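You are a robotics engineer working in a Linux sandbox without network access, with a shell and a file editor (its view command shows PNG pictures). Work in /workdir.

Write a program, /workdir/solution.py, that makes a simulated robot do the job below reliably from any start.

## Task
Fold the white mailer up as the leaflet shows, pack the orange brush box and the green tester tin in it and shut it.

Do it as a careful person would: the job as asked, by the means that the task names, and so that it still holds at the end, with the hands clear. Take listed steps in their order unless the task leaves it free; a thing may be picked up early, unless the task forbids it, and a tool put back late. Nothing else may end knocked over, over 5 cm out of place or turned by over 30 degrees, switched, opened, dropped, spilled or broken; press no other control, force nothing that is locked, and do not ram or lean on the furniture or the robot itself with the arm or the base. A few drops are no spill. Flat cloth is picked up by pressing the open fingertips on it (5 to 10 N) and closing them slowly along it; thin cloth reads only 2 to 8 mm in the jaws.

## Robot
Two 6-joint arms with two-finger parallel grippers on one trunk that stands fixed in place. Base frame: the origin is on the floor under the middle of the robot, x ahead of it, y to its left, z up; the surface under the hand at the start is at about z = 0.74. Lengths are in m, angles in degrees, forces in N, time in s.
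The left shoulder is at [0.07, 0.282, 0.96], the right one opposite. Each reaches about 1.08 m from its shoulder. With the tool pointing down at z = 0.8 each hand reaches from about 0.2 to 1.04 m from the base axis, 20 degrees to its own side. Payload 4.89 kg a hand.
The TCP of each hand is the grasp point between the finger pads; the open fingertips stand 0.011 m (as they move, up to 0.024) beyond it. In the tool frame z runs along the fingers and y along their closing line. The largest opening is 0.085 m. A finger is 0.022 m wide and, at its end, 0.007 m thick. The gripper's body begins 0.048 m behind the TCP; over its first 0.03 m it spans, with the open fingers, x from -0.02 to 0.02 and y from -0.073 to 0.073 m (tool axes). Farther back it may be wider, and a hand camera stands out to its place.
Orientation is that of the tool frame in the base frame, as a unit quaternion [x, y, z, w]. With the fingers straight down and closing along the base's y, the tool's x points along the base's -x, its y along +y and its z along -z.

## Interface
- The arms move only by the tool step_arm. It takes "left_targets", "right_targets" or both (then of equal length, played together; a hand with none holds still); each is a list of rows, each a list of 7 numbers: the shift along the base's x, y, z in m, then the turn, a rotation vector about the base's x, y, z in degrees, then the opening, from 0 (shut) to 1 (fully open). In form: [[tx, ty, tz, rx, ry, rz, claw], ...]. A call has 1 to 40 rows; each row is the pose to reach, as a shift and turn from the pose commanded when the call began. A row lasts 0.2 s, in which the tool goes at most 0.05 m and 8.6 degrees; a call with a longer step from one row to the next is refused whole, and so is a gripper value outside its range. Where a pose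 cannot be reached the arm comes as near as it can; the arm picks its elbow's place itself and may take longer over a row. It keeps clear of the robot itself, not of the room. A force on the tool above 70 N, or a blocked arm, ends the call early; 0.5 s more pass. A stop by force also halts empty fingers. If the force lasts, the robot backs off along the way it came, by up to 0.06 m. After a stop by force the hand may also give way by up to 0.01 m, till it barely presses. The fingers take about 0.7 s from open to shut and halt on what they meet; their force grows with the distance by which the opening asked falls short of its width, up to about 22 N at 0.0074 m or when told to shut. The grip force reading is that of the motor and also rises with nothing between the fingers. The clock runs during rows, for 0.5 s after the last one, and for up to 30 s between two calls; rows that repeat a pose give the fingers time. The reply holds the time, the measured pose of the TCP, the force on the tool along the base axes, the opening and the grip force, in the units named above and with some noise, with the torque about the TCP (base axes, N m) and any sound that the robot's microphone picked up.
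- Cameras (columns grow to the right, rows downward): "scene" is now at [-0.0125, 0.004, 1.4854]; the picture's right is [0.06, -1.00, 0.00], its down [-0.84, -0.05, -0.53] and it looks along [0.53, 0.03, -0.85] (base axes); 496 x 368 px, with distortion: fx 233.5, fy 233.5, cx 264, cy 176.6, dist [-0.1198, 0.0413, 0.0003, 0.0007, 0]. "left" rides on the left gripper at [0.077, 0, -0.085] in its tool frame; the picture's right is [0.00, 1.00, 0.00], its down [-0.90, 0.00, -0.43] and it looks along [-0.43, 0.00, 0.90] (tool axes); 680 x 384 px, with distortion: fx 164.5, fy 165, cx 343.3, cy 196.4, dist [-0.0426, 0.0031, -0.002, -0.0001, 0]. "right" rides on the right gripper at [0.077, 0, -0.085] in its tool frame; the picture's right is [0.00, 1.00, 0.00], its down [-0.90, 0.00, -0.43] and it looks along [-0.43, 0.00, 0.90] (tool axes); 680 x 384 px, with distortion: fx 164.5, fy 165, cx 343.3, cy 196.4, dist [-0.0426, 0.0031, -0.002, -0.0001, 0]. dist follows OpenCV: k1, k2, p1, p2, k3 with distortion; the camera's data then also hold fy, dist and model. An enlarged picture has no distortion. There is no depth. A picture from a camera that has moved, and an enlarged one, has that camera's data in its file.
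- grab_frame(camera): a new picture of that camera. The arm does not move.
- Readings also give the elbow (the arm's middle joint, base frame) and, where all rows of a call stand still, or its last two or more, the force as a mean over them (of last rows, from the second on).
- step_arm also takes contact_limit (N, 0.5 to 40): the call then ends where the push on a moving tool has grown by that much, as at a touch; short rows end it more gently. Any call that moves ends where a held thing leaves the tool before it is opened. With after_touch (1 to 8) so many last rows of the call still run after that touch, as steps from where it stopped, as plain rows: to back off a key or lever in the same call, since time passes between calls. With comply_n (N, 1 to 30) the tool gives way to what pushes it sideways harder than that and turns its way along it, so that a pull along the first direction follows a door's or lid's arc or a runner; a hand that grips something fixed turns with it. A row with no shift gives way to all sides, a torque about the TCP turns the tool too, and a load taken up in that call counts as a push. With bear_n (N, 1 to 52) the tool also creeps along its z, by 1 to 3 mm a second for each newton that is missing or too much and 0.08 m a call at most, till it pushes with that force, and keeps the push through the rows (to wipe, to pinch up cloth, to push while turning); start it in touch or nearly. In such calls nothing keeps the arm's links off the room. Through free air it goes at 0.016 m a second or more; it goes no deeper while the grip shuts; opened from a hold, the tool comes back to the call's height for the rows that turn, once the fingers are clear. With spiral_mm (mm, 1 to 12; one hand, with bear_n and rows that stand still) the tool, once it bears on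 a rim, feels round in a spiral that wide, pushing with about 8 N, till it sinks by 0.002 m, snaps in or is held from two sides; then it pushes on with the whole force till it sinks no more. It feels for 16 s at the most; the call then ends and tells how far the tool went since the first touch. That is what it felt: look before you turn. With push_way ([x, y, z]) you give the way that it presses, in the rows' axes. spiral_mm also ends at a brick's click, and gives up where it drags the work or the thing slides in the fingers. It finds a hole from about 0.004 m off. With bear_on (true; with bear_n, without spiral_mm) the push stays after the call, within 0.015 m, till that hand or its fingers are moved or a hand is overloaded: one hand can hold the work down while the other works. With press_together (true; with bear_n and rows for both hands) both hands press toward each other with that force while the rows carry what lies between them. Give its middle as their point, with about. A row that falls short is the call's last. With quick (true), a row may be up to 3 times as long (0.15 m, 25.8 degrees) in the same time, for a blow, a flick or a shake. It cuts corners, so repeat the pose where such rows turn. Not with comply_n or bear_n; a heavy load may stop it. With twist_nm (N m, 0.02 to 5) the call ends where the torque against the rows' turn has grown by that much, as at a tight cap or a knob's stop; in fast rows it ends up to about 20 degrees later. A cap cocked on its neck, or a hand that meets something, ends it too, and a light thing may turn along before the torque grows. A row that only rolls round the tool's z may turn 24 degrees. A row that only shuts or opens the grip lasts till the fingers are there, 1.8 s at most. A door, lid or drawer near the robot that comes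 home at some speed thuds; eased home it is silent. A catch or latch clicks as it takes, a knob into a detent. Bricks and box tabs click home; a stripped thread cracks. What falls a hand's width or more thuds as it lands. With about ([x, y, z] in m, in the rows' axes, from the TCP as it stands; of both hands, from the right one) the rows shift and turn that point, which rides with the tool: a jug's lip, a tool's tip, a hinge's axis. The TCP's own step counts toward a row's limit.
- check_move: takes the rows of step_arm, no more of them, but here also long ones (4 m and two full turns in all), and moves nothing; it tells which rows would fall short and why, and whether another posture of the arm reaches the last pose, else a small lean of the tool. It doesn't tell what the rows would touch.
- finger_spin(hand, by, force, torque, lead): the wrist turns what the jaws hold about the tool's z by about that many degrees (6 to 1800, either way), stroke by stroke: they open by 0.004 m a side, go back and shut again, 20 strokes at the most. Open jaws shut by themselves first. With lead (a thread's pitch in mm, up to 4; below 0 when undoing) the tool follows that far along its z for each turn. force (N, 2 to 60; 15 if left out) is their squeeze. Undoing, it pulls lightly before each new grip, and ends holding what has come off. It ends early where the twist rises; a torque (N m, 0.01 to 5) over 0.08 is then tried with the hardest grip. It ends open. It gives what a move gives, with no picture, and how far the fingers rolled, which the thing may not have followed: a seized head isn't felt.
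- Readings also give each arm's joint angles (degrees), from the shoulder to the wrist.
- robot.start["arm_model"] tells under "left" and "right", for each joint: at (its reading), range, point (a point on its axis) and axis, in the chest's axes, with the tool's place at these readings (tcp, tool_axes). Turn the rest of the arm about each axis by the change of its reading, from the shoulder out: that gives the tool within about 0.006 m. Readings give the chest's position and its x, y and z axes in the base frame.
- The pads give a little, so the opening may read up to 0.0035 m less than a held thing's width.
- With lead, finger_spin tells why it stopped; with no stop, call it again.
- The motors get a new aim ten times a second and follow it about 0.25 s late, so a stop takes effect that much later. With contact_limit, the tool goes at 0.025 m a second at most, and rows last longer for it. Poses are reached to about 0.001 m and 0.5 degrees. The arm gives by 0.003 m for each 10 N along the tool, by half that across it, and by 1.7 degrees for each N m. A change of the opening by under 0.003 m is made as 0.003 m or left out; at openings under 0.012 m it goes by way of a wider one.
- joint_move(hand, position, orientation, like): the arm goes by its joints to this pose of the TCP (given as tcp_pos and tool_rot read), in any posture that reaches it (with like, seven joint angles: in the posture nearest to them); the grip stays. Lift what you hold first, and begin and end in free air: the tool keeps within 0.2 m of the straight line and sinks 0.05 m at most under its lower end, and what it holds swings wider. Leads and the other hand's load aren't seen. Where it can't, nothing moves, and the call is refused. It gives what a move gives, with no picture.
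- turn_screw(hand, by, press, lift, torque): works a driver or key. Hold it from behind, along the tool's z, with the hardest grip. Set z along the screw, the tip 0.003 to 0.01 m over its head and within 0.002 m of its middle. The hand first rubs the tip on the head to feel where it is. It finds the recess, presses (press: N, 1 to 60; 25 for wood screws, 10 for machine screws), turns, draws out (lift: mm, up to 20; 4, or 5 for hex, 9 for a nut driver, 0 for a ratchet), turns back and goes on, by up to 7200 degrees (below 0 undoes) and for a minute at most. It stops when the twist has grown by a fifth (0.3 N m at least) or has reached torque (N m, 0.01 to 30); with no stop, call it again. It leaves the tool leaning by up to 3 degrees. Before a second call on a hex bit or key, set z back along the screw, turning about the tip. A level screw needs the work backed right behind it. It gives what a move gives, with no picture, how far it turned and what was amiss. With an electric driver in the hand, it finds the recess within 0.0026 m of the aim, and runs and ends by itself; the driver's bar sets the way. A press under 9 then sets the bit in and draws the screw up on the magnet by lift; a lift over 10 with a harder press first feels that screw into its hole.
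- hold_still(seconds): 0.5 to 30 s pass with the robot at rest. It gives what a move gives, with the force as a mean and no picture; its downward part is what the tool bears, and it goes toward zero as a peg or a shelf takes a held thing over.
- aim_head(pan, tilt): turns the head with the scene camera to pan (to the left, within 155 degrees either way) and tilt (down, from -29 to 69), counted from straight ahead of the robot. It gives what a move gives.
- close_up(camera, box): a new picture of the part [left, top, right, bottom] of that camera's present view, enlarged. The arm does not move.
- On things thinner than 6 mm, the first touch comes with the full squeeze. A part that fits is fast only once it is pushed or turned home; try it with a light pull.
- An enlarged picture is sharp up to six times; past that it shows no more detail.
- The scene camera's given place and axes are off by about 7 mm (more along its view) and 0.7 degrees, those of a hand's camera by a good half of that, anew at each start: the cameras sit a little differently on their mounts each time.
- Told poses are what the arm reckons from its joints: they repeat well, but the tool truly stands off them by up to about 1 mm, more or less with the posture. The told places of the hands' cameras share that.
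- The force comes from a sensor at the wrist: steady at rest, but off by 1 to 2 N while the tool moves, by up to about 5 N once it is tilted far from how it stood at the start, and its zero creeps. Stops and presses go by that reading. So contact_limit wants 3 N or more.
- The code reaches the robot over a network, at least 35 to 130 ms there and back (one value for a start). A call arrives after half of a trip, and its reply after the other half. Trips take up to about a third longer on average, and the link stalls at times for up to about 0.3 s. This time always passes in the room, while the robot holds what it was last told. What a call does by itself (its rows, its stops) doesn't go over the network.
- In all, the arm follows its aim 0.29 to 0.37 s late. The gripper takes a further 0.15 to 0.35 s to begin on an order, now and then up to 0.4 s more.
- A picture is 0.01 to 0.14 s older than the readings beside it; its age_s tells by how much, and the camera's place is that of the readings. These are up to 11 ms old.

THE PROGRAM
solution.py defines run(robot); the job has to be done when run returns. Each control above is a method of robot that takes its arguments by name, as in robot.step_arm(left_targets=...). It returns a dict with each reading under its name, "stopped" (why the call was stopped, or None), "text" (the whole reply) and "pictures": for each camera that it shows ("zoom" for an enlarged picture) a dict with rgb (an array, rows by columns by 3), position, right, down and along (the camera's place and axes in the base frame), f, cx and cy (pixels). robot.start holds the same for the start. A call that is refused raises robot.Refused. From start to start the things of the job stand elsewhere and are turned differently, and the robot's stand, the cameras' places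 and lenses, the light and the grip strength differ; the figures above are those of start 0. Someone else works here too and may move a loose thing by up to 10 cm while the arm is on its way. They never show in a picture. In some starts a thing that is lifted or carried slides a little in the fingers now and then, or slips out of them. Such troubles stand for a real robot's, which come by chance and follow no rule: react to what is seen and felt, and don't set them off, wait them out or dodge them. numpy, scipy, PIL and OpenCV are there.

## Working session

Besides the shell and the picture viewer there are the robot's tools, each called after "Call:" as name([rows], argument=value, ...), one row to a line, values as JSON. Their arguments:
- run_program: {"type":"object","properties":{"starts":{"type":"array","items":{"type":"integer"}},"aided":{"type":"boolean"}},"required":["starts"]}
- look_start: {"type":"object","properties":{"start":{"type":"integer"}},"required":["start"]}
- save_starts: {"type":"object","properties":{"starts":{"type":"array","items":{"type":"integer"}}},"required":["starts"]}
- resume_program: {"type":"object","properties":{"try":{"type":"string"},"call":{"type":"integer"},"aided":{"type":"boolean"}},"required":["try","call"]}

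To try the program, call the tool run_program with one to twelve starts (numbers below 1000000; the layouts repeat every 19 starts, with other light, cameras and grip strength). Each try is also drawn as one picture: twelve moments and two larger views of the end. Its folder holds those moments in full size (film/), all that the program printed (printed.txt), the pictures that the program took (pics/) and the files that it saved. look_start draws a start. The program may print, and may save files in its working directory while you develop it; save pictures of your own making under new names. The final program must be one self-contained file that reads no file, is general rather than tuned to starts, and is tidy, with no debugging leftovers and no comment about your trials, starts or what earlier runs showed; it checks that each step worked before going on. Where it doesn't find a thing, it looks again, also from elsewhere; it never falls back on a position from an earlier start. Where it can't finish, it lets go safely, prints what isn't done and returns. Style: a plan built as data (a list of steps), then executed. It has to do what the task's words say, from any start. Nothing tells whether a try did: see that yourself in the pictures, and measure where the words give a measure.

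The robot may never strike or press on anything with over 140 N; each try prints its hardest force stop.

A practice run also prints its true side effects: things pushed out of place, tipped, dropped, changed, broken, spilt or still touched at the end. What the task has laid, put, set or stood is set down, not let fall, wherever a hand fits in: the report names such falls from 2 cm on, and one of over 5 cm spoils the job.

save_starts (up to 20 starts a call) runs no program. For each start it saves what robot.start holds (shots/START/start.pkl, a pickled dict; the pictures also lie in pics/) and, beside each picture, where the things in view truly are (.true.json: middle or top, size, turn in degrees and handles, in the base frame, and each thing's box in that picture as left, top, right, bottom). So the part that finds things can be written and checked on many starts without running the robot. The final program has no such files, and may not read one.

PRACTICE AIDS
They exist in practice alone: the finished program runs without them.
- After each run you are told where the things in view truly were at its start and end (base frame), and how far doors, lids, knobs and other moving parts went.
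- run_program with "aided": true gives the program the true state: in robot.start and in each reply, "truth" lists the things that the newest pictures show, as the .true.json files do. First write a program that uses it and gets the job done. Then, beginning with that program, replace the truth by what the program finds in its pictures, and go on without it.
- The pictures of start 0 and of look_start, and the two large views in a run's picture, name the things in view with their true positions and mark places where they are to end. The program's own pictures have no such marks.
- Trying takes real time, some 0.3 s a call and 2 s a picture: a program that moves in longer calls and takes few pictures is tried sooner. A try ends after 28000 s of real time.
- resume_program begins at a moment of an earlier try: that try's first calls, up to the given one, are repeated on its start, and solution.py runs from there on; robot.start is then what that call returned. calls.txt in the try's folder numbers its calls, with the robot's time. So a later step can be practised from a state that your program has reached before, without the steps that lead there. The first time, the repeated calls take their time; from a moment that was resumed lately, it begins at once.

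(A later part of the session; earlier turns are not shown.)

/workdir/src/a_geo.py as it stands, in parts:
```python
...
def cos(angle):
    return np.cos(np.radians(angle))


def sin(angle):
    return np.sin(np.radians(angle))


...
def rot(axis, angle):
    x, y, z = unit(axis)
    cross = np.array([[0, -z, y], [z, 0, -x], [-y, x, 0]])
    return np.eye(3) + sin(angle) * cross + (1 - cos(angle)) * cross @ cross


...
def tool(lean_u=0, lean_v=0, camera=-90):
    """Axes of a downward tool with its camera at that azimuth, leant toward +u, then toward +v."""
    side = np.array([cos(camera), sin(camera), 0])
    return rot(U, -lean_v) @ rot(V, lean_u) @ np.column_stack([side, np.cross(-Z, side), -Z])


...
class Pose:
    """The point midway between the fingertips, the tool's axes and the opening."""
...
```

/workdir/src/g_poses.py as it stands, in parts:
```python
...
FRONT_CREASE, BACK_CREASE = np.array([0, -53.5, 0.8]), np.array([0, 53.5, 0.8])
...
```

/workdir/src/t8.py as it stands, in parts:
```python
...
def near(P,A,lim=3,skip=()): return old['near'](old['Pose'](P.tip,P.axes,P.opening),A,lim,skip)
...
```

```bash
cd /workdir/src; cat f_table.py h_layout.py z_dev.py build.py x1.py ld.py t8.py; cat ../dev/coll.py; ls ../ ../dev
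```

```text
# ---------------------------------------------------------------- room on the table

FLAT_RIM = RIM_POINTS[RIM_CUT][::2]


def signed_distance(mask, cell):
    """Distance from the masked cells; below 0 inside them."""
    return cell * (ndimage.distance_transform_edt(~mask) - ndimage.distance_transform_edt(mask))


class Table:
    """A map of the table top around the flat blank: how far each cell is from things and edges."""

    def __init__(self, view, blank, things):
        self.top = top = TopView(np.array([520, -40, blank.origin[2]]), 560, 4)
        colours, shown = top.draw(view, view.rgb)
        ours = panel_at(blank.from_base(top.points)) >= 0
        for thing, frame in things.items():
            foot = frame.to_base(thing.outline)
            lid = view.eye + (foot - view.eye) * (1 + 1.3 * thing.height / (view.eye[2] - frame.origin[2]))
            ours |= self.hull(np.vstack([foot, lid]))
        beside = signed_distance(ours, top.cell)
        logs = cv2.GaussianBlur(np.log(colours + 6), (0, 0), 0.8)
        wood = self.bare_wood(logs, shown, beside)
        self.on_table, far = self.bounds(logs, wood, shown & (beside > 14), blank.origin)
        blocked = far | ndimage.binary_erosion(self.on_table, iterations=3, border_value=1) & ~wood & (beside > 14)
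        pieces, count = ndimage.label(ndimage.binary_opening(blocked, np.ones((5, 5))))
        sizes = ndimage.sum_labels(blocked, pieces, np.arange(count + 1))
        self.to_things = signed_distance((pieces > 0) & (sizes[pieces] > 60), top.cell)
        self.to_edge = -signed_distance(self.on_table, top.cell)

    def hull(self, points):
        mask = np.zeros(self.top.points.shape[:2], np.uint8)
        cv2.fillConvexPoly(mask, cv2.convexHull(np.round(self.top.cells(points)[:, ::-1]).astype(np.int32)), 1)
        return mask > 0

    def room(self, shapes):
        """How far each cell is from these convex shapes."""
        return signed_distance(np.any([self.hull(shape) for shape in shapes], 0), self.top.cell)

    @staticmethod
    def bare_wood(logs, shown, beside):
        """The cells that look like the wood by the blank and join it without a sharp edge between."""
        tones = np.dstack([logs[..., 1], logs[..., 0] - logs[..., 1], logs[..., 2] - logs[..., 1]])
        ring = (beside > 12) & (beside < 36) & shown
        off = tones - np.median(tones[ring], 0)
        steep = np.linalg.norm([np.gradient(logs[..., i], axis=axis) for i in range(3) for axis in (0, 1)], axis=0)
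        alike = (off[..., 0] > -0.7) & (off[..., 0] < 0.4) & (np.abs(off[..., 1]) < 0.1) & (np.abs(off[..., 2]) < 0.13)
        smooth = alike & shown & (steep < max(0.06, 3 * np.median(steep[ring])))
        pieces, count = ndimage.label(ndimage.binary_opening(smooth, np.ones((4, 4))))
        votes = np.bincount(pieces[ring & (np.abs(off[..., 0]) < 0.12)], minlength=count + 1)
        return ndimage.binary_dilation((pieces > 0) & (votes[pieces] > 0.02 * ring.sum()))

    def bounds(self, logs, wood, usable, middle):
        """The cells within the table's left and near edges, and those beyond its far side."""
        top = self.top
        out, along = np.arange(60, 520, 4.0), np.arange(-420, 420, 4.0)

        def edge_lengths(heading):
            normal, side = rot(Z, heading).T[:2]
            line = middle + out[:, None, None] * normal + along[:, None] * side
            inner, outer = (sample(logs, top.cells(line + shift * normal)[..., ::-1]) for shift in (-7, 7))
            step = np.clip((np.linalg.norm(inner - outer, axis=-1) - 0.1) / 0.15, 0, 1)
            step = step * top.read(wood, line - 16 * normal) * top.read(usable, line + 7 * normal)
            return 4 * ndimage.grey_opening(ndimage.uniform_filter1d(step, 3), (1, 32)).sum(1)

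        lengths = {heading: edge_lengths(heading) for heading in range(65, 245)}
        square = max(range(65, 155), key=lambda left: lengths[left].max() ** 2 + lengths[left + 90].max() ** 2)
        offsets = top.points - middle
        within = np.ones(wood.shape, bool)
        for heading in (square, square + 90):
            if lengths[heading].max() > 120:
                first = np.argmax(lengths[heading] > 0.6 * lengths[heading].max())
                within &= offsets @ rot(Z, heading)[:, 0] < out[first + lengths[heading][first:first + 5].argmax()]
        far = np.zeros(wood.shape, bool)
        for heading in (square - 90, square - 180):
            if abs(heading) < 65:
                depth = offsets @ rot(Z, heading)[:, 0]
                far |= depth > np.percentile(depth[wood & within], 99.7)
        return within, far

    def clearance(self, points):
        """Room between points and whatever stands on the table; tall things lean back like the leaflet."""
        return self.top.read(self.to_things, points) + 0.45 * (points[..., 2] - self.top.corner[2])

    def support(self, points):
        return self.top.read(self.to_edge, points)



# ---------------------------------------------------------------- where to work

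def hand_balls(pose):
    """Middles and radii of balls that cover the hand and its wrist."""
    pad = pose.opening / 2
    balls = np.array([[0, side * y, -back, radius] for side in (-1, 1)
                      for y, back, radius in ((pad + 4, 10, 13), (pad + 12, 50, 22), (38, 95, 30))]
                     + [[80, 0, -128, 30], [-40, 0, -128, 25], [0, 0, -175, 42], [0, 0, -262, 65]])
    return pose.tip + balls[:, :3] @ pose.axes.T, balls[:, 3]


def lack(margins, wanted):
    """The cost of the least of these margins; it grows steeply as that falls below what is wanted."""
    return np.maximum(wanted - margins.min(-1), 0) ** 2


def between(start, end, share):
    return Frame(*(start.place + share * (end.place - start.place)), start.origin[2])


def rectangle(half_width, near, far):
    return np.array([[u, v, 0] for u in (-half_width, half_width) for v in (near, far)])


def both_hands(*poses):
    return [(hand, pose.of(hand)) for hand in HANDS for pose in poses]


FLAT_WORK = [("left", pose.of("left")) for pose in (LID_WEDGE, LID_WEDGE.by(u=80, v=8), lid_push(100))]
FLAT_WORK += [("right", front_grip(85)), ("right", SIDE_HOLD)]
BOX_WORK = both_hands(SIDE_WEDGE.by(u=32), side_push(60), side_roll(150), ear_push(-1, -25), ear_push(1, 150),
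                      lid_grip(85).back(110), wing_push(-25), wing_push(172), flap_push(-25))
BOX_WORK += [("left", pose.of("left")) for pose in (lid_push(45), lid_push(150), BACKSTOP.by(u=80, v=25))]
BOX_WORK += [("right", SIDE_HOLD), ("right", flap_tuck(62, 108))]


class Layout:
    """Chooses where the mailer is to be while its lid lies flat and once that is up, and where things can wait."""

    def __init__(self, table, blank, arm_model):
        self.table, self.blank = table, blank
        self.shoulders = {hand: 1000 * np.array(arm_model[hand]["point"][0][:2]) for hand in HANDS}
        points = table.top.points[::2, ::2].reshape(-1, 1, 3)
        self.origins = points[(table.support(points) > 20) & (table.clearance(points) > 20)][:, None]
        self.spots, self.least = {}, {}
        for stage in ("box", "flat"):
            self.least[stage], self.spots[stage] = self.cheapest(partial(self.spot_cost, stage), range(-115, -49, 5))

    def cheapest(self, cost, yaws):
        """The least cost and its frame; cost is given frames that hold all origins at once."""
        best = []
        for yaw in yaws:
            many = Frame(0, 0, yaw, 0)
            many.origin = self.origins
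            costs = cost(many)
            best.append((costs.min(), *self.origins[costs.argmin(), 0, :2], yaw))
        return min(best)[0], Frame(*min(best)[1:], self.blank.origin[2])

    def reach_margins(self, frame, hand, pose):
        """How far the pose is from too near, from too far and from the robot's own body."""
        tcp, wrist = np.moveaxis(frame.to_base([pose.tcp, pose.tcp - 242 * pose.axes[:, 2]]), -2, 0)
        stretch = np.linalg.norm(wrist[..., :2] - self.shoulders[hand], axis=-1)
        return np.stack([stretch - 275, 790 - stretch, tcp[..., 0] - (175 if pose.axes[2, 2] < -0.99 else 225)], -1)

    def work_cost(self, frame, work):
        middles, radii = (np.concatenate(part) for part in zip(*(hand_balls(pose) for _, pose in work)))
        reach = np.concatenate([self.reach_margins(frame, hand, pose) for hand, pose in work], -1)
        return lack(self.table.clearance(frame.to_base(middles)) - radii, 20) + lack(reach, 25)

    @staticmethod
    def distance(frame, other):
        return np.linalg.norm(frame.to_base([0 * Z])[..., 0, :] - other.origin, axis=-1)

    def spot_cost(self, stage, frame):
        if stage == "flat":
            work, outline, feet = FLAT_WORK, FLAT_RIM, [[-70, -50, 0], [-70, 100, 0], [90, -50, 0], [197, -20, 0], [197, 48, 0]]
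            liking = 0.1 * self.distance(frame, self.spots["box"]) + 0.02 * (frame.yaw + 90) ** 2
        else:
            work, outline, feet = BOX_WORK, rectangle(200, -55, 55), [[-90, -60, 0], [-90, 60, 0], [197, -48, 0], [197, 48, 0]]
            liking = 0.4 * self.distance(frame, Frame(480, 0, -90, self.blank.origin[2])) + 0.2 * (frame.yaw + 90) ** 2
        return (liking + self.work_cost(frame, work) + lack(self.table.support(frame.to_base(feet)), 15)
                + lack(self.table.clearance(frame.to_base(outline)), 15))

    def accepts(self, stage, frame):
        """Whether the mailer can stay where it is for this stage; if so, that becomes its spot."""
        if self.spot_cost(stage, frame) > self.least[stage] + 15 and gap_between(frame, self.spots[stage]) > 8:
            return False
        self.spots[stage] = frame
        return True

    def carry_path(self, start, stage):
        """Frames along which the mailer comes to its spot without brushing anything."""
        end, outline = self.spots[stage], FLAT_RIM if stage == "flat" else rectangle(200, -55, 55)
        count = math.ceil(max(abs(end.yaw - start.yaw) / 12, np.linalg.norm(end.origin - start.origin) / 50))
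        path = []
        for straight in (between(start, end, i / count) for i in range(1, count)):
            path.append(self.cheapest(lambda frame: (
                lack(self.table.clearance(frame.to_base(outline)), 10) + self.distance(frame, straight)
                + lack(self.table.support(frame.to_base(rectangle(45, -25, 60))), 15)), [straight.yaw])[1])
        return path + [end]

    def swept(self, mailer, stage):
        """Convex shapes that cover all that the mailer and the hands will yet pass over."""
        flat, box = self.spots["flat"] if stage == "flat" else mailer, self.spots["box"]
        shapes = [box.to_base(rectangle(245, -50, 50)), box.to_base(rectangle(150, -85, 200))]
        shapes += [frame.to_base(rectangle(205, -65, 65)) for frame in (flat, *self.carry_path(flat, "box"))]
        if stage == "flat":
            shapes += [frame.to_base(FLAT_RIM) for frame in (mailer, *self.carry_path(mailer, "flat"))]
            shapes += [flat.to_base(rectangle(150, 190, 255)), mailer.to_base(rectangle(50, -140, 0))]
        return shapes

    @staticmethod
    def camera_turn(frame, hand, grip):
        """How far the hand's camera is turned from the way that suits the wrist best."""
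        camera = frame.axes @ grip.axes[:, 0]
        return abs(wrap(math.degrees(math.atan2(camera[1], camera[0])) - 180 - 25 * SIDE[hand]))

    def grip_cost(self, frame, hand, grip):
        crossing = SIDE[hand] * frame.to_base([grip.tip])[..., 1]
        return (self.work_cost(frame, [(hand, grip)]) + (self.camera_turn(frame, hand, grip) / 30) ** 4
                + lack(200 - crossing, 25) + 0.05 * crossing[..., 0])

    def best_grip(self, thing, frame, hand, in_the_way):
        """The cost and the pose, in the thing's frame, of this hand's easiest way to take it."""
        choices = []
        for turn in range(0, 360, 30 if thing is TIN else 180):
            grip = thing_grip(thing).of(hand).turned(Z, turn, 0 * Z)
            middles, radii = hand_balls(grip)
            gaps = np.linalg.norm(frame.to_base(middles)[:, None] - in_the_way, axis=-1).min(1) - radii
            choices.append((self.grip_cost(frame, hand, grip) + lack(gaps, 15), turn, grip))
        return min(choices)[::2]

    def parking(self, thing, frame, hand, grip, room):
        """The cost of the nearest frame out of the way to which that grip can take the thing, and that frame."""
        def cost(spot):
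            outline = spot.to_base(thing.outline)
            return (self.grip_cost(spot, hand, grip) + self.distance(spot, frame)
                    + 4 * (lack(self.table.top.read(room, outline), 22) + lack(self.table.support(outline), 18)
                           + lack(self.table.clearance(outline), 20)))

        return self.cheapest(cost, frame.yaw + np.array([0] if thing is TIN else range(-90, 91, 15)))


# ======== development wrapper
import pickle, sys, time, traceback
np.set_printoptions(precision=1, suppress=True, linewidth=200)
LOG = []
NAMES = {'front wall': 'front', 'back wall': 'back', 'lid': 'lid', 'tuck flap': 'flap'}
for _h in HANDS:
    NAMES.update({f'{_h} outer wall': f'{_h} outer', f'{_h} wall top': f'{_h} top', f'{_h} inner wall': f'{_h} inner', f'{_h} lid wing': f'{_h} wing',
                  f'{_h} front ear': f'{_h} front ear', f'{_h} back ear': f'{_h} back ear'})
def short(n): return n.replace('left ', 'L').replace('right ', 'R').replace('front ear', 'fe').replace('back ear', 'be')
def true_angles(truth): return {NAMES[t['name'][13:]]: t['now'] for t in truth or [] if t['name'][13:] in NAMES and 'now' in t}
def true_frame(truth):
    T = {t['name']: t for t in truth or []}
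    if 'white mailer' not in T: return None
    m = T['white mailer']; A = []; Bp = []; an = true_angles(truth); turns, shifts = fold(an); names = list(PANELS)
    for tn, n in NAMES.items():
        t = T.get('white mailer ' + tn); par = PANELS[n].parent; chain = []; p = par
        while p != 'floor': chain.append(p); p = PANELS[p].parent
        if not t or any(c not in an for c in chain) or 'wing' in n: continue
        h = np.array([*PANELS[n].hinge, 0.])
        if 'ear' in n: h[1] = 81 * (1 if 'back' in n else -1)
        i = names.index(par); A.append((turns[i] @ h + shifts[i])[:2]); Bp.append(t['pivot'][:2])
    if len(A) < 3: return Frame(m['centre'][0] * 1000, m['centre'][1] * 1000, m['yaw'], 740)
    A = np.array(A + [[0, 0]]); Bp = np.array(Bp + [m['centre'][:2]]) * 1000; a = A - A.mean(0); b = Bp - Bp.mean(0)
    yaw = math.degrees(math.atan2((a[:, 0] * b[:, 1] - a[:, 1] * b[:, 0]).sum(), (a * b).sum()))
    return Frame(*(Bp.mean(0) - rot(Z, yaw)[:2, :2] @ A.mean(0)), yaw, 740)
class Spy:
    def __init__(s, r): s.r = r; s.start = r.start; s.Refused = r.Refused; s.truth = None; s.job = None; s.tag = ''; s.n = 0; s.t = 0; s.known = {}
    def __getattr__(s, name):
        def call(**kw):
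            r = getattr(s.r, name)(**kw); s.n += 1; s.t = r.get('time', s.t)
            for l in r.get('text', '').split('\n'):
                if any(w in l for w in ('heard', 'leant', 'out of reach')): print('  !%d' % s.n, l[:90])
            if r.get('stopped') and 'as much as' not in r['stopped'] and 'held thing' not in r['stopped']: print('  !%d STOP' % s.n, r['stopped'][:110])
            if name in ('grab_frame', 'close_up'):
                s.truth = r.get('truth'); j = s.job; s.known.update(true_angles(s.truth))
                pic = dict(next(iter(r['pictures'].values()))); pic['rgb'] = cv2.imencode('.png', pic['rgb'])[1]
                f = sys._getframe(1); who = []
                while f and len(who) < 4: who.append(f.f_code.co_name); f = f.f_back
                LOG.append(dict(n=s.n, tag=s.tag, who=who, camera=kw['camera'], pic=pic, truth=s.truth, known=dict(s.known), fix=j.eyes.fixes[kw['camera']], angles=dict(j.angles),
                                mailer=j.mailer and (*j.mailer.place, j.mailer.origin[2]), hands={h: vars(j.arms.measured(h)) for h in HANDS}))
            return r
        return call
_look = Job.look
def spy_look(self, *a, **k):
    moved = _look(self, *a, **k); spy = self.robot; F = true_frame(spy.truth)
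    if F:
        e = self.mailer.place - F.place; an = true_angles(spy.truth)
        bad = ' '.join('%s %.0f/%.0f' % (short(n), self.angles.get(n, 0), x) for n, x in an.items() if abs(x - self.angles.get(n, 0)) > 4)
        if np.abs(e * (1, 1, 2)).max() > 1.6 or bad: print('  look%d' % spy.n, e, bad)
        if CHEAT:
            before = Frame(*LOG[-1]['mailer']); self.mailer = self.arms.frame = Frame(*F.place, self.mailer.origin[2])
            self.angles = {n: an.get(n, LOG[-1]['angles'][n]) for n in LOG[-1]['angles']}; moved = gap_between(before, self.mailer)
    return moved
Job.look = spy_look
def state(job): return dict(mailer=(*job.mailer.place, job.mailer.origin[2]), angles=job.angles, things={t.name: (*f.place, f.origin[2]) for t, f in job.things.items()},
                            packed=[t.name for t in job.packed], fixes={c: f.tolist() for c, f in job.eyes.fixes.items()},
                            spots=[(*f.place, f.origin[2]) for f in job.layout.spots.values()], least=job.layout.least)
def setup(robot):
    spy = Spy(robot); job = spy.job = Job(spy); first = 0
    if RESUME:
        first, S, blob = RESUME; by = {t.name: t for t in (TIN, BRUSH)}
        job.mailer = job.arms.frame = Frame(*S['mailer']); job.angles = S['angles']; job.things = {by[n]: Frame(*f) for n, f in S['things'].items()}
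        job.packed = {by[n] for n in S['packed']}; job.eyes.fixes = {c: np.array(f) for c, f in S['fixes'].items()}
        import zlib, base64
        T = Table.__new__(Table); T.top = TopView(np.array([520, -40, S['mailer'][3]]), 560, 4)
        T.to_things, T.to_edge = (signed_distance(m, 4) * k for m, k in zip(np.frombuffer(zlib.decompress(base64.b64decode(blob[0])), bool).reshape(2, 281, 281), (1, -1)))
        L = job.layout = Layout.__new__(Layout); L.table = T; L.blank = job.mailer; L.shoulders = {h: np.array(p) for h, p in blob[1].items()}
        pts = T.top.points[::2, ::2].reshape(-1, 1, 3); L.origins = pts[(T.support(pts) > 20) & (T.clearance(pts) > 20)][:, None]
        L.spots = dict(zip(('box', 'flat'), (Frame(*f) for f in S['spots']))); L.least = S['least']; job.eyes.view('scene')
    return spy, job, first
def run(robot):
    spy, job, first = setup(robot); plan = make_plan(job); states = {}; t0 = time.time()
    try:
        for number, step in list(enumerate(plan))[first:LAST]:
            spy.tag = step.name; was = dict(spy.known); done = carry_out(job, step)
            if job.layout: states[number + 1] = (spy.n, state(job))
            if number == 0 and done: print('  blank', job.mailer.place, 'z %.1f' % job.mailer.origin[2], 'A', job.layout.spots['flat'].place, 'C', job.layout.spots['box'].place)
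            print(number, '#%d' % spy.n, '%.0fs' % spy.t, step.name[:24], 'ok' if done else 'FAILED', ' '.join('%s %.0f' % (short(n), x) for n, x in spy.known.items() if abs(x - was.get(n, 0)) > 2.5))
            if not done: break
        if job.layout: job.look(); print('END', ' '.join('%s %.0f' % (short(n), x) for n, x in spy.known.items()), 'real %.0f' % (time.time() - t0))
    except Exception: traceback.print_exc(file=sys.stdout)
    finally:
        import zlib, base64
        blob = job.layout and (base64.b64encode(zlib.compress(np.array([job.layout.table.to_things < 0, job.layout.table.to_edge > 0]).tobytes())).decode(), {h: p.tolist() for h, p in job.layout.shoulders.items()})
        pickle.dump(dict(log=LOG, states=states, blob=blob), open('data.pkl', 'wb'))
#!/usr/bin/env python3
"""build.py [final] | [cheat] [last=N] [from=RUNPREFIX:STEP] [extra=file]"""
import sys,glob,pickle,py_compile
a=dict((x.split('=')+[True])[:2] for x in sys.argv[1:])
src=''.join(open(f).read() for f in sorted(glob.glob('/workdir/src/[a-p]_*.py')))
if 'final' not in a:
    res=None
    if 'from' in a:
        r,k=a['from'].split(':'); d=glob.glob('/workdir/runs/'+r+'*')[0]; D=pickle.load(open(glob.glob(d+'/**/data.pkl',recursive=True)[0],'rb'))
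        n,S=D['states'][int(k)]; res=(int(k),S,D['blob']); print(d,'call',n)
    src+='\nCHEAT=%s; LAST=%s\nRESUME=%s\n'%('cheat' in a,a.get('last',99),repr(res).replace('np.float64','float'))+open('/workdir/src/z_dev.py').read()
    if 'extra' in a: src+=open(a['extra']).read()
open('/workdir/solution.py','w').write(src); py_compile.compile('/workdir/solution.py',doraise=True); print(src.count('\n'),'lines')
def run(robot):
    spy,job,_=setup(robot); a=job.arms; job.look()
    def snap(t):
        job.eyes.zoom(job.mailer.to_base([[-60,170,30]]),130); T={t['name']:t for t in spy.truth}
        print(t,[(n[13:],job.mailer.from_base(np.array(T[n]['centre'])*1000)) for n in ('white mailer tuck flap','white mailer left lid wing','white mailer left inner wall') if n in T],a.felt('left').tip)
    grip = job.grip_front("right")
    a.come("left", LID_WEDGE.by(u=95, v=10, z=50).of("left"))
    job.follow("right", grip.turned(V, 14, 197 * U), step=4, turn=2); snap('tilt')
    job.follow("left", LID_WEDGE.by(u=80, v=8), LID_WEDGE, step=10); snap('in')
    job.follow("right", grip, step=4, turn=2); snap('down')
    job.release_front('right'); snap('free')
exec(open('/workdir/src/t_common.py').read())
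_src=open('/workdir/src/z_dev.py').read(); exec(_src[_src.index("NAMES = "):_src.index("class Spy")])
def load(prefix):
    for d in sorted(glob.glob('/workdir/runs/%s*'%prefix)):
        fs=glob.glob(d+'/**/data.pkl',recursive=True)
        if not fs: continue
        for L in pickle.load(open(fs[0],'rb'))['log']:
            L['run']=d.split('/')[-1]; yield L
def view_of(L):
    p=dict(L['pic']); p['rgb']=cv2.imdecode(p['rgb'],cv2.IMREAD_COLOR); return View(p,L['fix'])
from t_common import *
old={}
exec(open('/workdir/dev/coll.py').read(),old)
def near(P,A,lim=3,skip=()): return old['near'](old['Pose'](P.tip,P.axes,P.opening),A,lim,skip)
def lp(angle,u,r,lean,k):
    along, inward = rot(U, angle).T[1:]
    gap = 10 * abs(cos(angle)) + 7.5 * sin(angle) + k * max(0, cos(angle))
    return Pose(BACK_CREASE + u * U + r * along - gap * inward - Z, tool(lean,0,180))
if __name__=='__main__':
  for u,r,lean,k in ((45,170,65,13),(54,174,58,12),(56,174,54,13)):
    print(u,r,lean)
    for a in (15,30,45,60,75,90,120,135,150): print('  ',a,near(lp(a,u,r,lean,k),{'back':a,'front':85},2.5))
exec(open('/workdir/dev/lib1.py').read()); exec(open('/workdir/dev/model.py').read())
def boxpts(x,y,s,d=2.0):
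    g=[np.linspace(a,b,max(2,int(abs(b-a)/d)+1)) for a,b in (x,y,s)]
    return np.stack(np.meshgrid(*g),-1).reshape(-1,3)
def bar(a,b,r,x):
    t=np.linspace(0,1,25)[:,None]; c=np.array(a)*(1-t)+np.array(b)*t; an=np.linspace(0,6.28,12)
    c=(c[:,None]+r*np.stack([np.cos(an),np.sin(an)],-1)).reshape(-1,2)
    return np.vstack([np.c_[np.full(len(c),xx),c] for xx in np.linspace(-x,x,9)])
def hand(w):
    y=w/2; sb=reach(w)+79; H={}
    for k,n in ((1,'+'),(-1,'-')):
        m=np.array([1,k,1])
        H['tip'+n]=np.vstack([boxpts((-11,11),(y,y+7),(2,8),1),boxpts((-9,9),(y,y+7),(0,2),1)])*m
        H['pad'+n]=np.vstack([boxpts((-11,11),(y,y+7),(8,38)),boxpts((-7.5,7.5),(y+7,y+12.5),(7,38))])*m
        dr=(56+6*w/85,90+10*w/85)
        H['link'+n]=np.vstack([bar((y+7.5,45),(y+25,50),5.5,13.5),bar((y+7.5,45),(12.7,sb),6,18),bar((y+25,50),dr,6,11)])*m
    an=np.linspace(0,6.28,60)
    H['body']=np.vstack([boxpts((-13,13),(-18,18),(sb-28,sb-15),3),boxpts((-13,13),(-42,42),(sb-5,sb+25),3)]+[np.c_[r*np.cos(an),r*np.sin(an),0*an+s] for s in np.arange(sb+25,sb+190,4) for r in (20,38)])
    H['block']=boxpts((-55,-32),(-16,16),(sb+6,sb+43),3); H['cam']=np.vstack([boxpts((64,96),(-14,14),(sb+6,sb+43),3),boxpts((38,64),(-5,5),(sb+28,sb+48),3)])
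    return {n:p*[1,1,-1] for n,p in H.items()}
def polyd(P,poly):
    poly=np.array(poly,float); a=poly; b=np.roll(poly,-1,0); e=b-a
    t=np.clip(((P[:,None]-a)*e).sum(-1)/np.maximum((e*e).sum(-1),1e-9),0,1); d=np.linalg.norm(P[:,None]-a-t[...,None]*e,axis=-1).min(1)
    c=((a[:,1]>P[:,None,1])!=(b[:,1]>P[:,None,1]))&(P[:,None,0]<e[:,0]*(P[:,None,1]-a[:,1])/np.where(e[:,1]==0,1e-9,e[:,1])+a[:,0])
    return np.where(c.sum(1)%2==1,0,d)
def near(P,A,lim=3,skip=()):
    T=fold(A); out=[]
    for n,pts in hand(P.w).items():
        X=P.p+pts@P.R.T
        if X[:,2].min()<lim: out.append('%s/table %.0f'%(n,X[:,2].min()))
        for pn,(R,t) in T.items():
            if pn in skip: continue
            L=(X-t)@R-[0,0,0.8]; m=np.abs(L[:,2])<lim+1
            if not m.any(): continue
            d=(np.hypot(polyd(L[m,:2],PANELS[pn][3]),L[m,2])-0.8).min()
            if d<lim: out.append('%s/%s %.1f'%(n,pn,d))
    return ' '.join(out)
def two(P,Q):
    from scipy.spatial import cKDTree
    a=np.vstack([P.p+x@P.R.T for x in hand(P.w).values()]); b=np.vstack([Q.p+x@Q.R.T for x in hand(Q.w).values()])
    return round(float(cKDTree(a).query(b[::5])[0].min()))
../:
__pycache__
dev
pics
runs
shots
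solution.py
src
start0

../dev:
arm.py
blank.npy
calls.sh
coll.py
e.py
e1.py
e2.py
e3.py
e4.py
e5.py
e6.py
e7.py
e8.py
e9.py
hand.py
lib0.py
lib1.py
mk.sh
model.py
mont.py
q.py
rect.py
st1.py
st2.py
st3.py
st4.py
st5.py
sv.py
t1.py
top.py
```

```bash
cd /workdir/dev; cat st1.py st2.py | head -220; cat mont.py; ls /workdir/runs | tail -12; cat ../src/t_common.py
```

```text
def leave(g,h,d):
    """move by d; repeat if the call was cut short"""
    T=g.at(h).by(d)
    for _ in range(3):
        if not g.go(**{h:T})['stopped']: break
def press(g,h,u,v,R,w,F,via=70,z0=3):
    H=Pose([u,v,0],R,w); H=H.by([0,0,1.7+low(H)]); a=g.at(h)
    g.go(**{h:[a.by([0,0,max(0,via-a.p[2])]),H.by([0,0,max(via,a.p[2])]),H.by([0,0,25])]})
    g.go(**{h:H.by([0,0,z0])},step=8)
    g.go(**{h:[g.at(h)]*8},bear_n=F,bear_on=True,push_way=[0,0,-1])
def front_wall(g):
    press(g,'left',-5,28,lean(120,35),50,35)
    U=25
    edge_lift(g,'right',(U,-106.7),-90,53,11,30,step=2)
    P=g.at('right'); W=list(g.B@[0,1,0])
    g.go(right=[P.by([0,-14,0]),Pose([U,-124,12],P.R),Pose([U,-121,1.5],P.R)],step=8)
    g.go(right=[g.at('right')]*7,bear_n=4,push_way=W); P=g.at('right')
    g.go(right=[P.by([0,53*(math.cos(.2)-math.cos(t)),53*(math.sin(t)-math.sin(.2))]) for t in np.radians(np.arange(14,47,2.5))],bear_n=5,push_way=W)
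    P=g.at('right')
    g.go(right=[Pose([U,-60,28],P.R),Pose([U,-34,28],P.R),Pose([U,-27.5,24],P.R)],step=4); g.r.hold_still(seconds=10)
    g.snap((0,-30,0),150,'over')
    g.go(right=[Pose([U,-34,30],P.R),Pose([U,-85,45],P.R)],step=10)
    clear(g,'right'); leave(g,'left',[0,0,15])
    g.snap((0,-30,0),150,'rest'); g.true_frame()
def wall_grip(h,ang=90,u=35,w=0,tu=25):
    P=Pose([u,-53.5,22],tool(tu,0,0),w).turned([1,0,0],90-ang,[0,-53.5,0.8])
    return mir(P,SIDE[h])
def grip_front(g,h,ang=85):
    P=wall_grip(h,ang,w=30)
    clear(g,h,110); g.go(**{h:[P.by([0,0,90]),P]},step=20)
    g.go(**{h:[P.by(w=0)]*4}); g.state('grip',h[0])
def ungrip(g,h,z=90):
    g.go(**{h:[g.at(h).by(w=30)]*3}); leave(g,h,[0,0,z-g.at(h).p[2]])
WEDGE=lean(0,65,180)
def back_wall(g):
    V=225
    g.go(right=Pose([125,V,120],WEDGE))
    grip_front(g,'left'); P=g.at('left')
    Q=P.turned([0,1,0],-14,[-197,0,0])
    g.go(left=Q,step=4,turn=2)
    g.go(right=[Pose([140,V+10,40],WEDGE),Pose([130,V+10,12],WEDGE),Pose([45,V,12],WEDGE)],step=10); g.snap((0,60,0),250,'under')
    g.go(left=P,step=4,turn=2)
    ungrip(g,'left'); g.snap((0,60,0),250,'let go')
    press(g,'left',-20,-8,tool(0,-12,-90),70,20,via=90); g.snap((0,60,0),250,'pressed')
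    def at(a):
        t=math.radians(a); r=170; n=np.array([-math.sin(t),math.cos(t)]); off=abs(n[1])*10+abs(n[0])*7.5+max(0,n[1])*13
        return Pose([45,53.5+r*math.cos(t)-n[0]*off,r*math.sin(t)-n[1]*off],WEDGE)
    for A in ((15,30,45),(60,75,90,100)):
        g.go(right=[at(a) for a in A],step=8); g.state('a','r'); g.snap((0,60,60),250,'%d'%A[-1])
    g.go(right=[at(a) for a in (80,60,40,30)],step=15)
    leave(g,'left',[0,0,70]); g.snap((0,60,60),250,'rest'); g.true_frame()
    press(g,'left',-170,0,lean(180,30),60,25,via=90)
    for A in ((45,60,80,100,120,135),(145,),(150,)):
        g.go(right=[at(a) for a in A],step=8); g.state('a','r'); g.snap((0,0,60),250,'%d'%A[-1])
    g.r.hold_still(seconds=10)
    g.go(right=[at(a) for a in (135,120,100,80,65)],step=15); g.go(right=g.at('right').by([120,0,0]))
    leave(g,'left',[0,0,70]); g.snap((0,30,60),250,'rest'); g.true_frame()
def touch(R,w,C,n,finger=0,gap=0.8):
    """pose whose fingertip (finger -1/+1 along tool y, 0 both) rests on the face through C with outward normal n"""
    n=unit(n); ks=(-1,1) if finger==0 else (finger,)
    pts=np.array([[x,k*(w/2+y),-s] for k in ks for x,y,s in ((9,0,0),(-9,0,0),(9,7,0),(-9,7,0),(11,0,2),(-11,0,2),(11,7,2),(-11,7,2),(7.5,12.5,7),(-7.5,12.5,7))])@R.T
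    ref=R[:,1]*finger*w/2
    return Pose(np.array(C,float)-ref+n*(gap-(pts@n).min()+ref@n),R,w)
def ear_pose(th,f,z=11):
    t=math.radians(th); e=np.array([math.cos(t),-f*math.sin(t),0]); n=np.array([math.sin(t),f*math.cos(t),0])
    r=np.interp(th,[30,80],[38,34])
    return touch(tool(40,-np.interp(th,[60,147],[0,20]) if f>0 else 0,-90),0,np.array([83.4,f*54.3,z+(f>0)*np.interp(th,[60,147],[0,1.5])])+r*e,n)
def ears(g,h):
    k=SIDE[h]
    for f in (-1,1):
        P=lambda th:mir(ear_pose(th,f),k)
        out=P(-25).by([k*35,0,0])
        if f<0: clear(g,h,100); g.go(**{h:[out.by([0,0,100]),out.by([0,0,10])]})
        g.go(**{h:[out.by([0,0,5]),P(-25)]},step=20)
        g.go(**{h:[P(a) for a in [*range(0,136,15),150]]},step=6)
        g.r.hold_still(seconds=6); g.snap((k*60,0,30),130,'over')
        g.go(**{h:[P(a) for a in range(135,59,-15)]+[P(60).by([k*45,0,5])]},step=10)
    g.snap((k*60,0,30),130,'rest')
def move_box(g,h,x,y,yaw):
    P=g.at(h); g.go(**{h:P.by([0,0,2])}); old=(g.o.copy(),g.B.copy())
    g.frame(x,y,yaw); g.go(**{h:[P.by([0,0,2]),P]},step=10,turn=3)
def raise_pose(a,w=0):
    t=math.radians(a); e=np.array([math.cos(t),0,math.sin(t)]); n=np.array([e[2],0,-e[0]])
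    return touch(tool(50,-np.interp(a,[30,90],[0,10]),-90),w,np.array([85.8,-3,0.8])+92*e,n,INNER)
INNER=-1 if tool(0,0,-90)[0,1]>0 else 1
def roll_pose(ph):
    d=np.interp(ph,[90,150],[33,44])
    t=math.radians(ph); e=np.array([-math.sin(t),0,math.cos(t)]); n=np.array([e[2],0,-e[0]])
    C=np.array([85.8,-3,54.8])+4.8*np.array([-math.sin(t/2),0,math.cos(t/2)])+d*e
    tau=np.interp(ph,[0,30,90,125],[50,50,30,0]); R=tool(tau,-10,-90)
    A=touch(R,0,C,n,INNER).p
    w=(87.0-A[0])/math.cos(math.radians(tau)) if ph>=90 else 45
    return touch(R,w,C,n,INNER)
def side_wall(g,h,pivot):
    k=SIDE[h]; o=OTHER[h]; M=lambda P:mir(P,k); W=tool(50,0,-90)
    g.go(**{h:[g.at(h).by([0,0,30]),M(Pose([225,-3,40],W))]})
    P=g.at(o); g.go(**{o:P.turned([0,1,0],-k*math.degrees(36/(197+pivot)),[-k*pivot,0,0])},step=4,turn=2)
    g.go(**{h:[M(Pose([215,-3,8.5],W)),M(Pose([176,-3,8.5],W))]},step=10)
    g.go(**{o:P},step=4,turn=2); g.snap((k*90,0,30),150,'under')
    g.go(**{h:[M(raise_pose(a)) for a in (15,30,45,60)]+[M(raise_pose(75,45)),M(raise_pose(90,45))]},step=6); g.snap((k*60,0,50),130,'up')
    for A in ((15,30,45,60,75,90),(105,120,135),(150,160),(170,)):
        g.go(**{h:[M(roll_pose(a)) for a in A]},step=3,turn=3); g.state('',h[0]); g.snap((k*60,0,40),110,'%d'%A[-1])
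    Q=g.at(h); Q=Pose([k*83.4,Q.p[1],Q.p[2]],M(roll_pose(180)).R,0)
    r=g.go(**{h:[Q.by(w=8)]*3+[Q]*4}); g.state('pinch',h[0]); g.snap((k*60,0,40),110,'pinch')
    g.go(**{h:[Q.by(w=35)]*4}); g.snap((k*60,0,40),110,'open'); leave(g,h,[0,0,80]); g.go(**{h:g.at(h).by([k*70,0,0])}); g.snap((k*60,0,40),110,'free')
def lid_grip(h,a=90,w=0):
    return mir(Pose([55,53.5,130],tool(45,0,0),w).turned([1,0,0],a-90,[0,53.5,0.8]),SIDE[h])
def grip_lid(g,h,a=83):
    P=lid_grip(h,a,44); k=SIDE[h]
    g.go(**{h:[Pose([k*170,-40,150],P.R,44),P.back(110),P]},step=15)
    g.go(**{h:[P.by(w=0)]*5}); g.go(**{h:lid_grip(h,90)},step=4); g.state('lid',h[0])
def roll_over(g,h,first=0):
    k=SIDE[h]; M=lambda P:mir(P,k)
    for A in ((15,30,45,60,75,90),(100,110,120,135,150,160))[first:]:
        g.go(**{h:[M(roll_pose(a)) for a in A]},step=3,turn=3); g.state('',h[0]); g.snap((k*60,0,40),110,'%d'%A[-1])
    Q=M(roll_pose(180)); Q=Pose([k*83.4,Q.p[1],Q.p[2]],Q.R,0)
    r=g.go(**{h:[M(roll_pose(170)),Q.by(w=8)]+[Q]*5},step=2); g.state('pinch',h[0]); g.snap((k*60,0,40),110,'pinch')
    g.go(**{h:Q.by([0,0,3])},step=1); g.state('up',h[0]); g.snap((k*60,0,40),110,'up')
    g.go(**{h:Q.by([0,0,-3])},step=1); g.state('down',h[0]); g.snap((k*60,0,40),110,'down')
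    g.go(**{h:[Q]*2+[Q.by(w=35)]*4}); g.snap((k*60,0,40),110,'open'); leave(g,h,[0,0,90]); g.go(**{h:g.at(h).by([k*70,0,0])}); g.snap((k*60,0,40),110,'free')
import sys,glob,os
from PIL import Image,ImageDraw
run=sys.argv[1]
if run=='last': run=sorted(glob.glob('/workdir/runs/*'))[-1]
else: run=glob.glob('/workdir/runs/'+run+'*')[0]
fs=[f for f in sorted(glob.glob(run+'/pics/*.png')) if not os.path.basename(f).startswith('000')]
sel=sys.argv[2] if len(sys.argv)>2 else ':'
cols=int(sys.argv[3]) if len(sys.argv)>3 else 3
W=int(sys.argv[4]) if len(sys.argv)>4 else 496
if ':' in sel: fs=eval('fs[%s]'%sel)
else: fs=[fs[int(i)] for i in sel.split(',')]
ims=[Image.open(f).convert('RGB') for f in fs]
ims=[im.resize((W,int(im.height*W/im.width)),Image.LANCZOS) for im in ims]
rows=[ims[i:i+cols] for i in range(0,len(ims),cols)]
M=Image.new('RGB',(W*min(cols,len(ims)),sum(max(i.height for i in r) for r in rows))); y=0;k=0
for r in rows:
    for j,im in enumerate(r):
        ImageDraw.Draw(im).text((3,3),os.path.basename(fs[k])[:-4],fill=(255,255,0)); k+=1
        M.paste(im,(j*W,y))
    y+=max(i.height for i in r)
M.save('/workdir/pics/m.png'); print(run,len(fs),M.size)
044_start14
044_start16
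044_start3
044_start5
044_start9
047_start0
048_start0
049_start0
050_start0
050_start9
051_start0
052_start0
import pickle,glob,time,json
from PIL import Image
for f in ('a_geo','b_arms','c_card','d_view','e_things','f_table','g_poses','h_layout'):
    try: exec(open('/workdir/src/%s.py'%f).read())
    except FileNotFoundError: pass
np.set_printoptions(precision=2,suppress=True,linewidth=200)
def true_frame(truth):
    T={t['name']:t for t in truth}; m=T['white mailer']; A=[[0,0]]; Bp=[m['centre'][:2]]
    ref={'front wall':(0,-53.5),'back wall':(0,53.5),'left outer wall':(-85.8,0),'right outer wall':(85.8,0)}
    ang=lambda n:T.get('white mailer '+n,{}).get('now')
    for n,k in (('left',-1),('right',1)):
        for w,kk in (('front',-1),('back',1)):
            a=ang(w+' wall')
            if a is not None: ref['%s %s ear'%(n,w)]=(k*83.4,kk*(53.5+27.5*cos(a)))
        a=ang(n+' outer wall')
        if a is not None: ref[n+' wall top']=(k*(85.8+54*cos(a)),0)
    if ang('back wall') is not None: ref['lid']=(0,53.5+54*cos(ang('back wall')))
    for n,p in ref.items():
        t=T.get('white mailer '+n)
        if t: A.append(p); Bp.append(t['pivot'][:2])
    A=np.array(A,float); Bp=np.array(Bp)*1000; a=A-A.mean(0); b=Bp-Bp.mean(0)
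    yaw=m['yaw'] if len(A)<4 else math.degrees(math.atan2((a[:,0]*b[:,1]-a[:,1]*b[:,0]).sum(),(a*b).sum()))
    c=Bp.mean(0)-rot(Z,yaw)[:2,:2]@A.mean(0)
    return Frame(c[0],c[1],yaw,740)
def data(run='044'): return {int(d.split('start')[1]):pickle.load(open(glob.glob(d+'/**/data.pkl',recursive=True)[0],'rb')) for d in sorted(glob.glob('/workdir/runs/%s_*'%run))}
def tile(ims,cols,name='m'):
    h=max(i.shape[0] for i in ims); w=max(i.shape[1] for i in ims); M=np.zeros((h*-(-len(ims)//cols),w*cols,3),np.uint8)
    for k,i in enumerate(ims):
        if i.ndim==2: i=np.dstack([np.clip(i*255,0,255)]*3)
        M[h*(k//cols):h*(k//cols)+i.shape[0],w*(k%cols):w*(k%cols)+i.shape[1]]=i
    Image.fromarray(M).save('/workdir/pics/%s.png'%name)
def overlay(view,frame,angles,white=None,k=1):
    im=cv2.resize(view.rgb,None,fx=k,fy=k,interpolation=cv2.INTER_CUBIC).clip(0,255).astype(np.uint8)
    e,ch=mailer_edges(frame,angles,view.eye); s=edge_support(view,white,frame,angles)[ch] if white is not None else np.ones(len(e.points))
    for p,q in zip(view.project(e.points),s): cv2.circle(im,tuple(np.round(((p+.5)*k-.5)*16).astype(int).tolist()),16,(0,0,255) if q>0 else (255,0,0),-1,cv2.LINE_AA,4)
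    return im
def shots():
    for s in sorted(int(d.split('/')[-1]) for d in glob.glob('/workdir/shots/*')):
        S=pickle.load(open('/workdir/shots/%d/start.pkl'%s,'rb'))
        T={t['name']:t for c in ('left','right','scene') for t in json.load(open('/workdir/shots/%d/pics/000_%s.true.json'%(s,c)))['things']}
        yield s,S,T
```

```bash
cd /workdir/src; cat > t10.py <<'EOF'
from t8 import *
def lp(angle,u,r,axes,k):
    along, inward = rot(U, angle).T[1:]
    gap = 10 * abs(cos(angle)) + 7.5 * sin(angle) + k * max(0, cos(angle))
    return Pose(BACK_CREASE + u * U + r * along - gap * inward - Z, axes)
for az,lean,u,r,k in ((22,62,48,180,14),(15,62,48,184,14),(22,58,50,180,15)):
    axes=rot(Z,az)@tool(lean,0,180); print(az,lean,u,r)
    W=Pose([u,53.5+r,12],axes)
    for a in (8,10,12,14,16): print('  W',a,near(W,{'back':a,'front':85},5))
    for a in (15,30,45,60,75,90,120,135,150): print('  ',a,near(lp(a,u,r,axes,k),{'back':a,'front':85},4))
EOF
python3 t10.py; cat t7.py t9.py
```

```text
22 62 48 180
  W 8 tip+/table 3 tip+/tuck -0.1 pad+/tuck -0.8 tip-/table 3 tip-/tuck -0.7 pad-/tuck -0.8
  W 10 tip+/table 3 pad+/tuck -0.8 tip-/table 3 pad-/tuck -0.8
  W 12 tip+/table 3 pad+/tuck 2.5 link+/tuck 4.7 tip-/table 3 pad-/tuck 1.6 link-/tuck 4.6
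  W 14 tip+/table 3 link+/tuck 4.1 tip-/table 3 link-/tuck 2.3
  W 16 tip+/table 3 tip-/table 3
   15 pad+/tuck 3.1 pad-/tuck 2.0
   30 
   45 
   60 
   75 tip-/tuck 2.7 pad-/tuck 0.1
   90 tip-/tuck -0.8 pad-/tuck -0.8
   120 tip-/tuck 2.0 pad-/tuck 1.6
   135 tip-/tuck 1.8 pad-/tuck 2.9
   150 tip-/tuck 1.2 pad-/tuck 3.9
15 62 48 184
  W 8 tip+/table 3 tip+/tuck 0.4 pad+/tuck -0.8 tip-/table 3 tip-/tuck -0.5 pad-/tuck -0.8
  W 10 tip+/table 3 pad+/tuck -0.7 tip-/table 3 pad-/tuck -0.8
  W 12 tip+/table 3 pad+/tuck 3.2 tip-/table 3 pad-/tuck 2.0 link-/tuck 5.0
  W 14 tip+/table 3 tip-/table 3 link-/tuck 2.7
  W 16 tip+/table 3 tip-/table 3
   15 pad+/tuck 3.1 pad-/tuck 1.3
   30 pad-/tuck 3.4
   45 pad-/tuck 3.7
   60 pad-/tuck 2.7
   75 tip-/tuck 2.8 pad-/tuck -0.6
   90 tip-/tuck -0.8 pad-/tuck -0.8
   120 tip-/tuck 1.3 pad-/tuck 0.2
   135 tip-/tuck 1.2 pad-/tuck 1.7
   150 tip-/tuck 0.7 pad-/tuck 3.1
22 58 50 180
  W 8 tip+/table 4 tip+/tuck -0.2 pad+/tuck -0.8 tip-/table 4 tip-/tuck -0.7 pad-/tuck -0.8
  W 10 tip+/table 4 pad+/tuck -0.7 tip-/table 4 pad-/tuck -0.8
  W 12 tip+/table 4 pad+/tuck 0.9 link+/tuck 4.7 tip-/table 4 pad-/tuck 0.3
  W 14 tip+/table 4 link+/tuck 3.0 tip-/table 4 link-/tuck 2.3
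  W 16 tip+/table 4 tip-/table 4 link-/tuck 4.5
   15 pad+/tuck 2.4 pad-/tuck 1.3
   30 pad-/tuck 4.0
   45 
   60 
   75 tip-/tuck 2.7 pad-/tuck 0.1
   90 tip-/tuck -0.8 pad-/tuck -0.8
   120 tip-/tuck 2.3 pad-/tuck 2.0
   135 tip-/tuck 2.1 pad-/tuck 3.4
   150 tip-/tuck 1.7
from t_common import *
import sys,os
from multiprocessing import Pool
sel=eval(sys.argv[1])
def one(a):
    s,S,T=a
    f='cache_%d.pkl'%s
    v=View(S['pictures']['scene'])
    if os.path.exists(f): F,th,M=pickle.load(open(f,'rb')); th=dict(zip((TIN,BRUSH),th))
    else:
        F0=Frame(470,-40,-90,740); w=whiteness(v,F0.origin); F=find_mailer(v,w,F0,{},340,180)
        th={t:find_thing(v,t,np.array([520,-40,740.]),480) for t in (TIN,BRUSH)}; M=Table(v,F,th); pickle.dump((F,list(th.values()),M),open(f,'wb'))
    t0=time.time(); L=Layout(M,F,S['arm_model']); t1=time.time(); acc=L.accepts('flat',F); st={h:round(L.grip_cost(F,h,FRONT_EDGE.of(h))+L.grip_cost(F,OTHER[h],FLOOR_HOLD.of(OTHER[h]))+SIDE[h]*(F.axes@FRONT_EDGE.tip)[1]) for h in HANDS}
    im=cv2.resize(M.top.draw(v,v.rgb)[0].astype(np.uint8),None,fx=1.5,fy=1.5)
    def poly(P,col):
        cv2.polylines(im,[np.round((M.top.cells(P)[:,::-1]+.17)*1.5*16).astype(np.int32)],True,col,1,cv2.LINE_AA,4)
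    sh=L.swept(F,'flat'); room=M.room(sh)
    for mask,col in ((M.to_things<0,(255,0,0)),(M.to_edge>0,(0,255,255)),(room<0,(255,255,0))):
        cv2.drawContours(im,cv2.findContours(cv2.resize(mask.astype(np.uint8),None,fx=1.5,fy=1.5),cv2.RETR_LIST,cv2.CHAIN_APPROX_NONE)[0],-1,col,1)
    O=np.array([[-83,-107,0],[83,-107,0],[130,-90,0],[130,-54,0],[196,-50,0],[196,50,0],[130,54,0],[122,190,0],[70,259,0],[-70,259,0],[-122,190,0],[-130,54,0],[-196,50,0],[-196,-50,0],[-130,-54,0],[-130,-90,0]])
    poly(L.spots['flat'].to_base(O),(0,0,255)); poly(L.spots['box'].to_base(rectangle(86,-54,54)[[0,1,3,2]]),(255,0,255))
    o='%2d blank %s A %s %.0f C %s %.0f n%d'%(s,F.place.round(),L.spots['flat'].place,L.least['flat'],L.spots['box'].place,L.least['box'],len(L.carry_path(F,'flat')))
    for t,fr in th.items():
        if M.top.read(room,fr.to_base(t.outline)).min()<8:
            ot=TIN if t is BRUSH else BRUSH; oo=th[ot].to_base(ot.outline); rm=M.room(sh+[np.vstack([oo+d for d in ([25,0,0],[-25,0,0],[0,25,0],[0,-25,0])])]); c,h,sp=min((lambda c,g:(lambda k,sp:(c+k,h,sp))(*L.parking(t,fr,h,g,rm)))(*L.best_grip(t,fr,h,oo)) for h in HANDS); th[t]=sp; o+=' (%.0f)'%c; P=sp.to_base(t.outline); poly(P[cv2.convexHull(P[:,:2].astype(np.float32),returnPoints=False)[:,0]],(0,160,0)); o+=' %s:%s %.0f'%(t.name[:3],h[0],np.linalg.norm(sp.origin-fr.origin))
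    im=np.ascontiguousarray(im[::-1,::-1][75:360,30:380]); cv2.putText(im,str(s),(3,14),0,.5,(255,255,0),1)
    return im,o+' %s %s'%(acc,st),(s,L.spots['flat'].place,L.spots['box'].place)
with Pool(4) as p: R=p.map(one,[a for a in shots() if a[0] in sel],1)
for r in R: print(r[1])
pickle.dump([r[2] for r in R],open('spots.pkl','wb'))
tile([r[0] for r in R],5)
from t_common import *
old={}
exec(open('/workdir/dev/arm.py').read().split("if __name__")[0],old)
for s,A,C in pickle.load(open('spots.pkl','rb')):
    o=[]; lows=[]; elb=[]
    for F,W in ((A,FLAT_WORK),(C,BOX_WORK)):
        F=Frame(*F,740)
        for i,(h,P) in enumerate(W):
            arm=old['Arm'](h); B=F.pose_to_base(P); R=Pose([400,-360*SIDE[h],975],tool(camera=180),85)
            arm.ik(R.tcp,R.axes); arm.ik(B.at_height(975).tcp,B.axes); q1=arm.q.copy(); q=arm.ik(B.tcp,B.axes); c=arm.caps()
            low=min(min(a[2],b[2])-r-740 for k,(a,b,r) in c.items() if k!='w3'); lows.append(low); elb.append(q[2])
            for qq in (q1,q):
                m=np.minimum(qq-arm.rng[:,0],arm.rng[:,1]-qq)
                if m.min()<5: o.append('%s%d%s j%d %.0f'%('A' if W is FLAT_WORK else 'C',i,h[0],m.argmin(),m.min()))
    print(s,'low %.0f (%d) elbow %.0f'%(min(lows),np.argmin(lows),max(elb)),o)
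```

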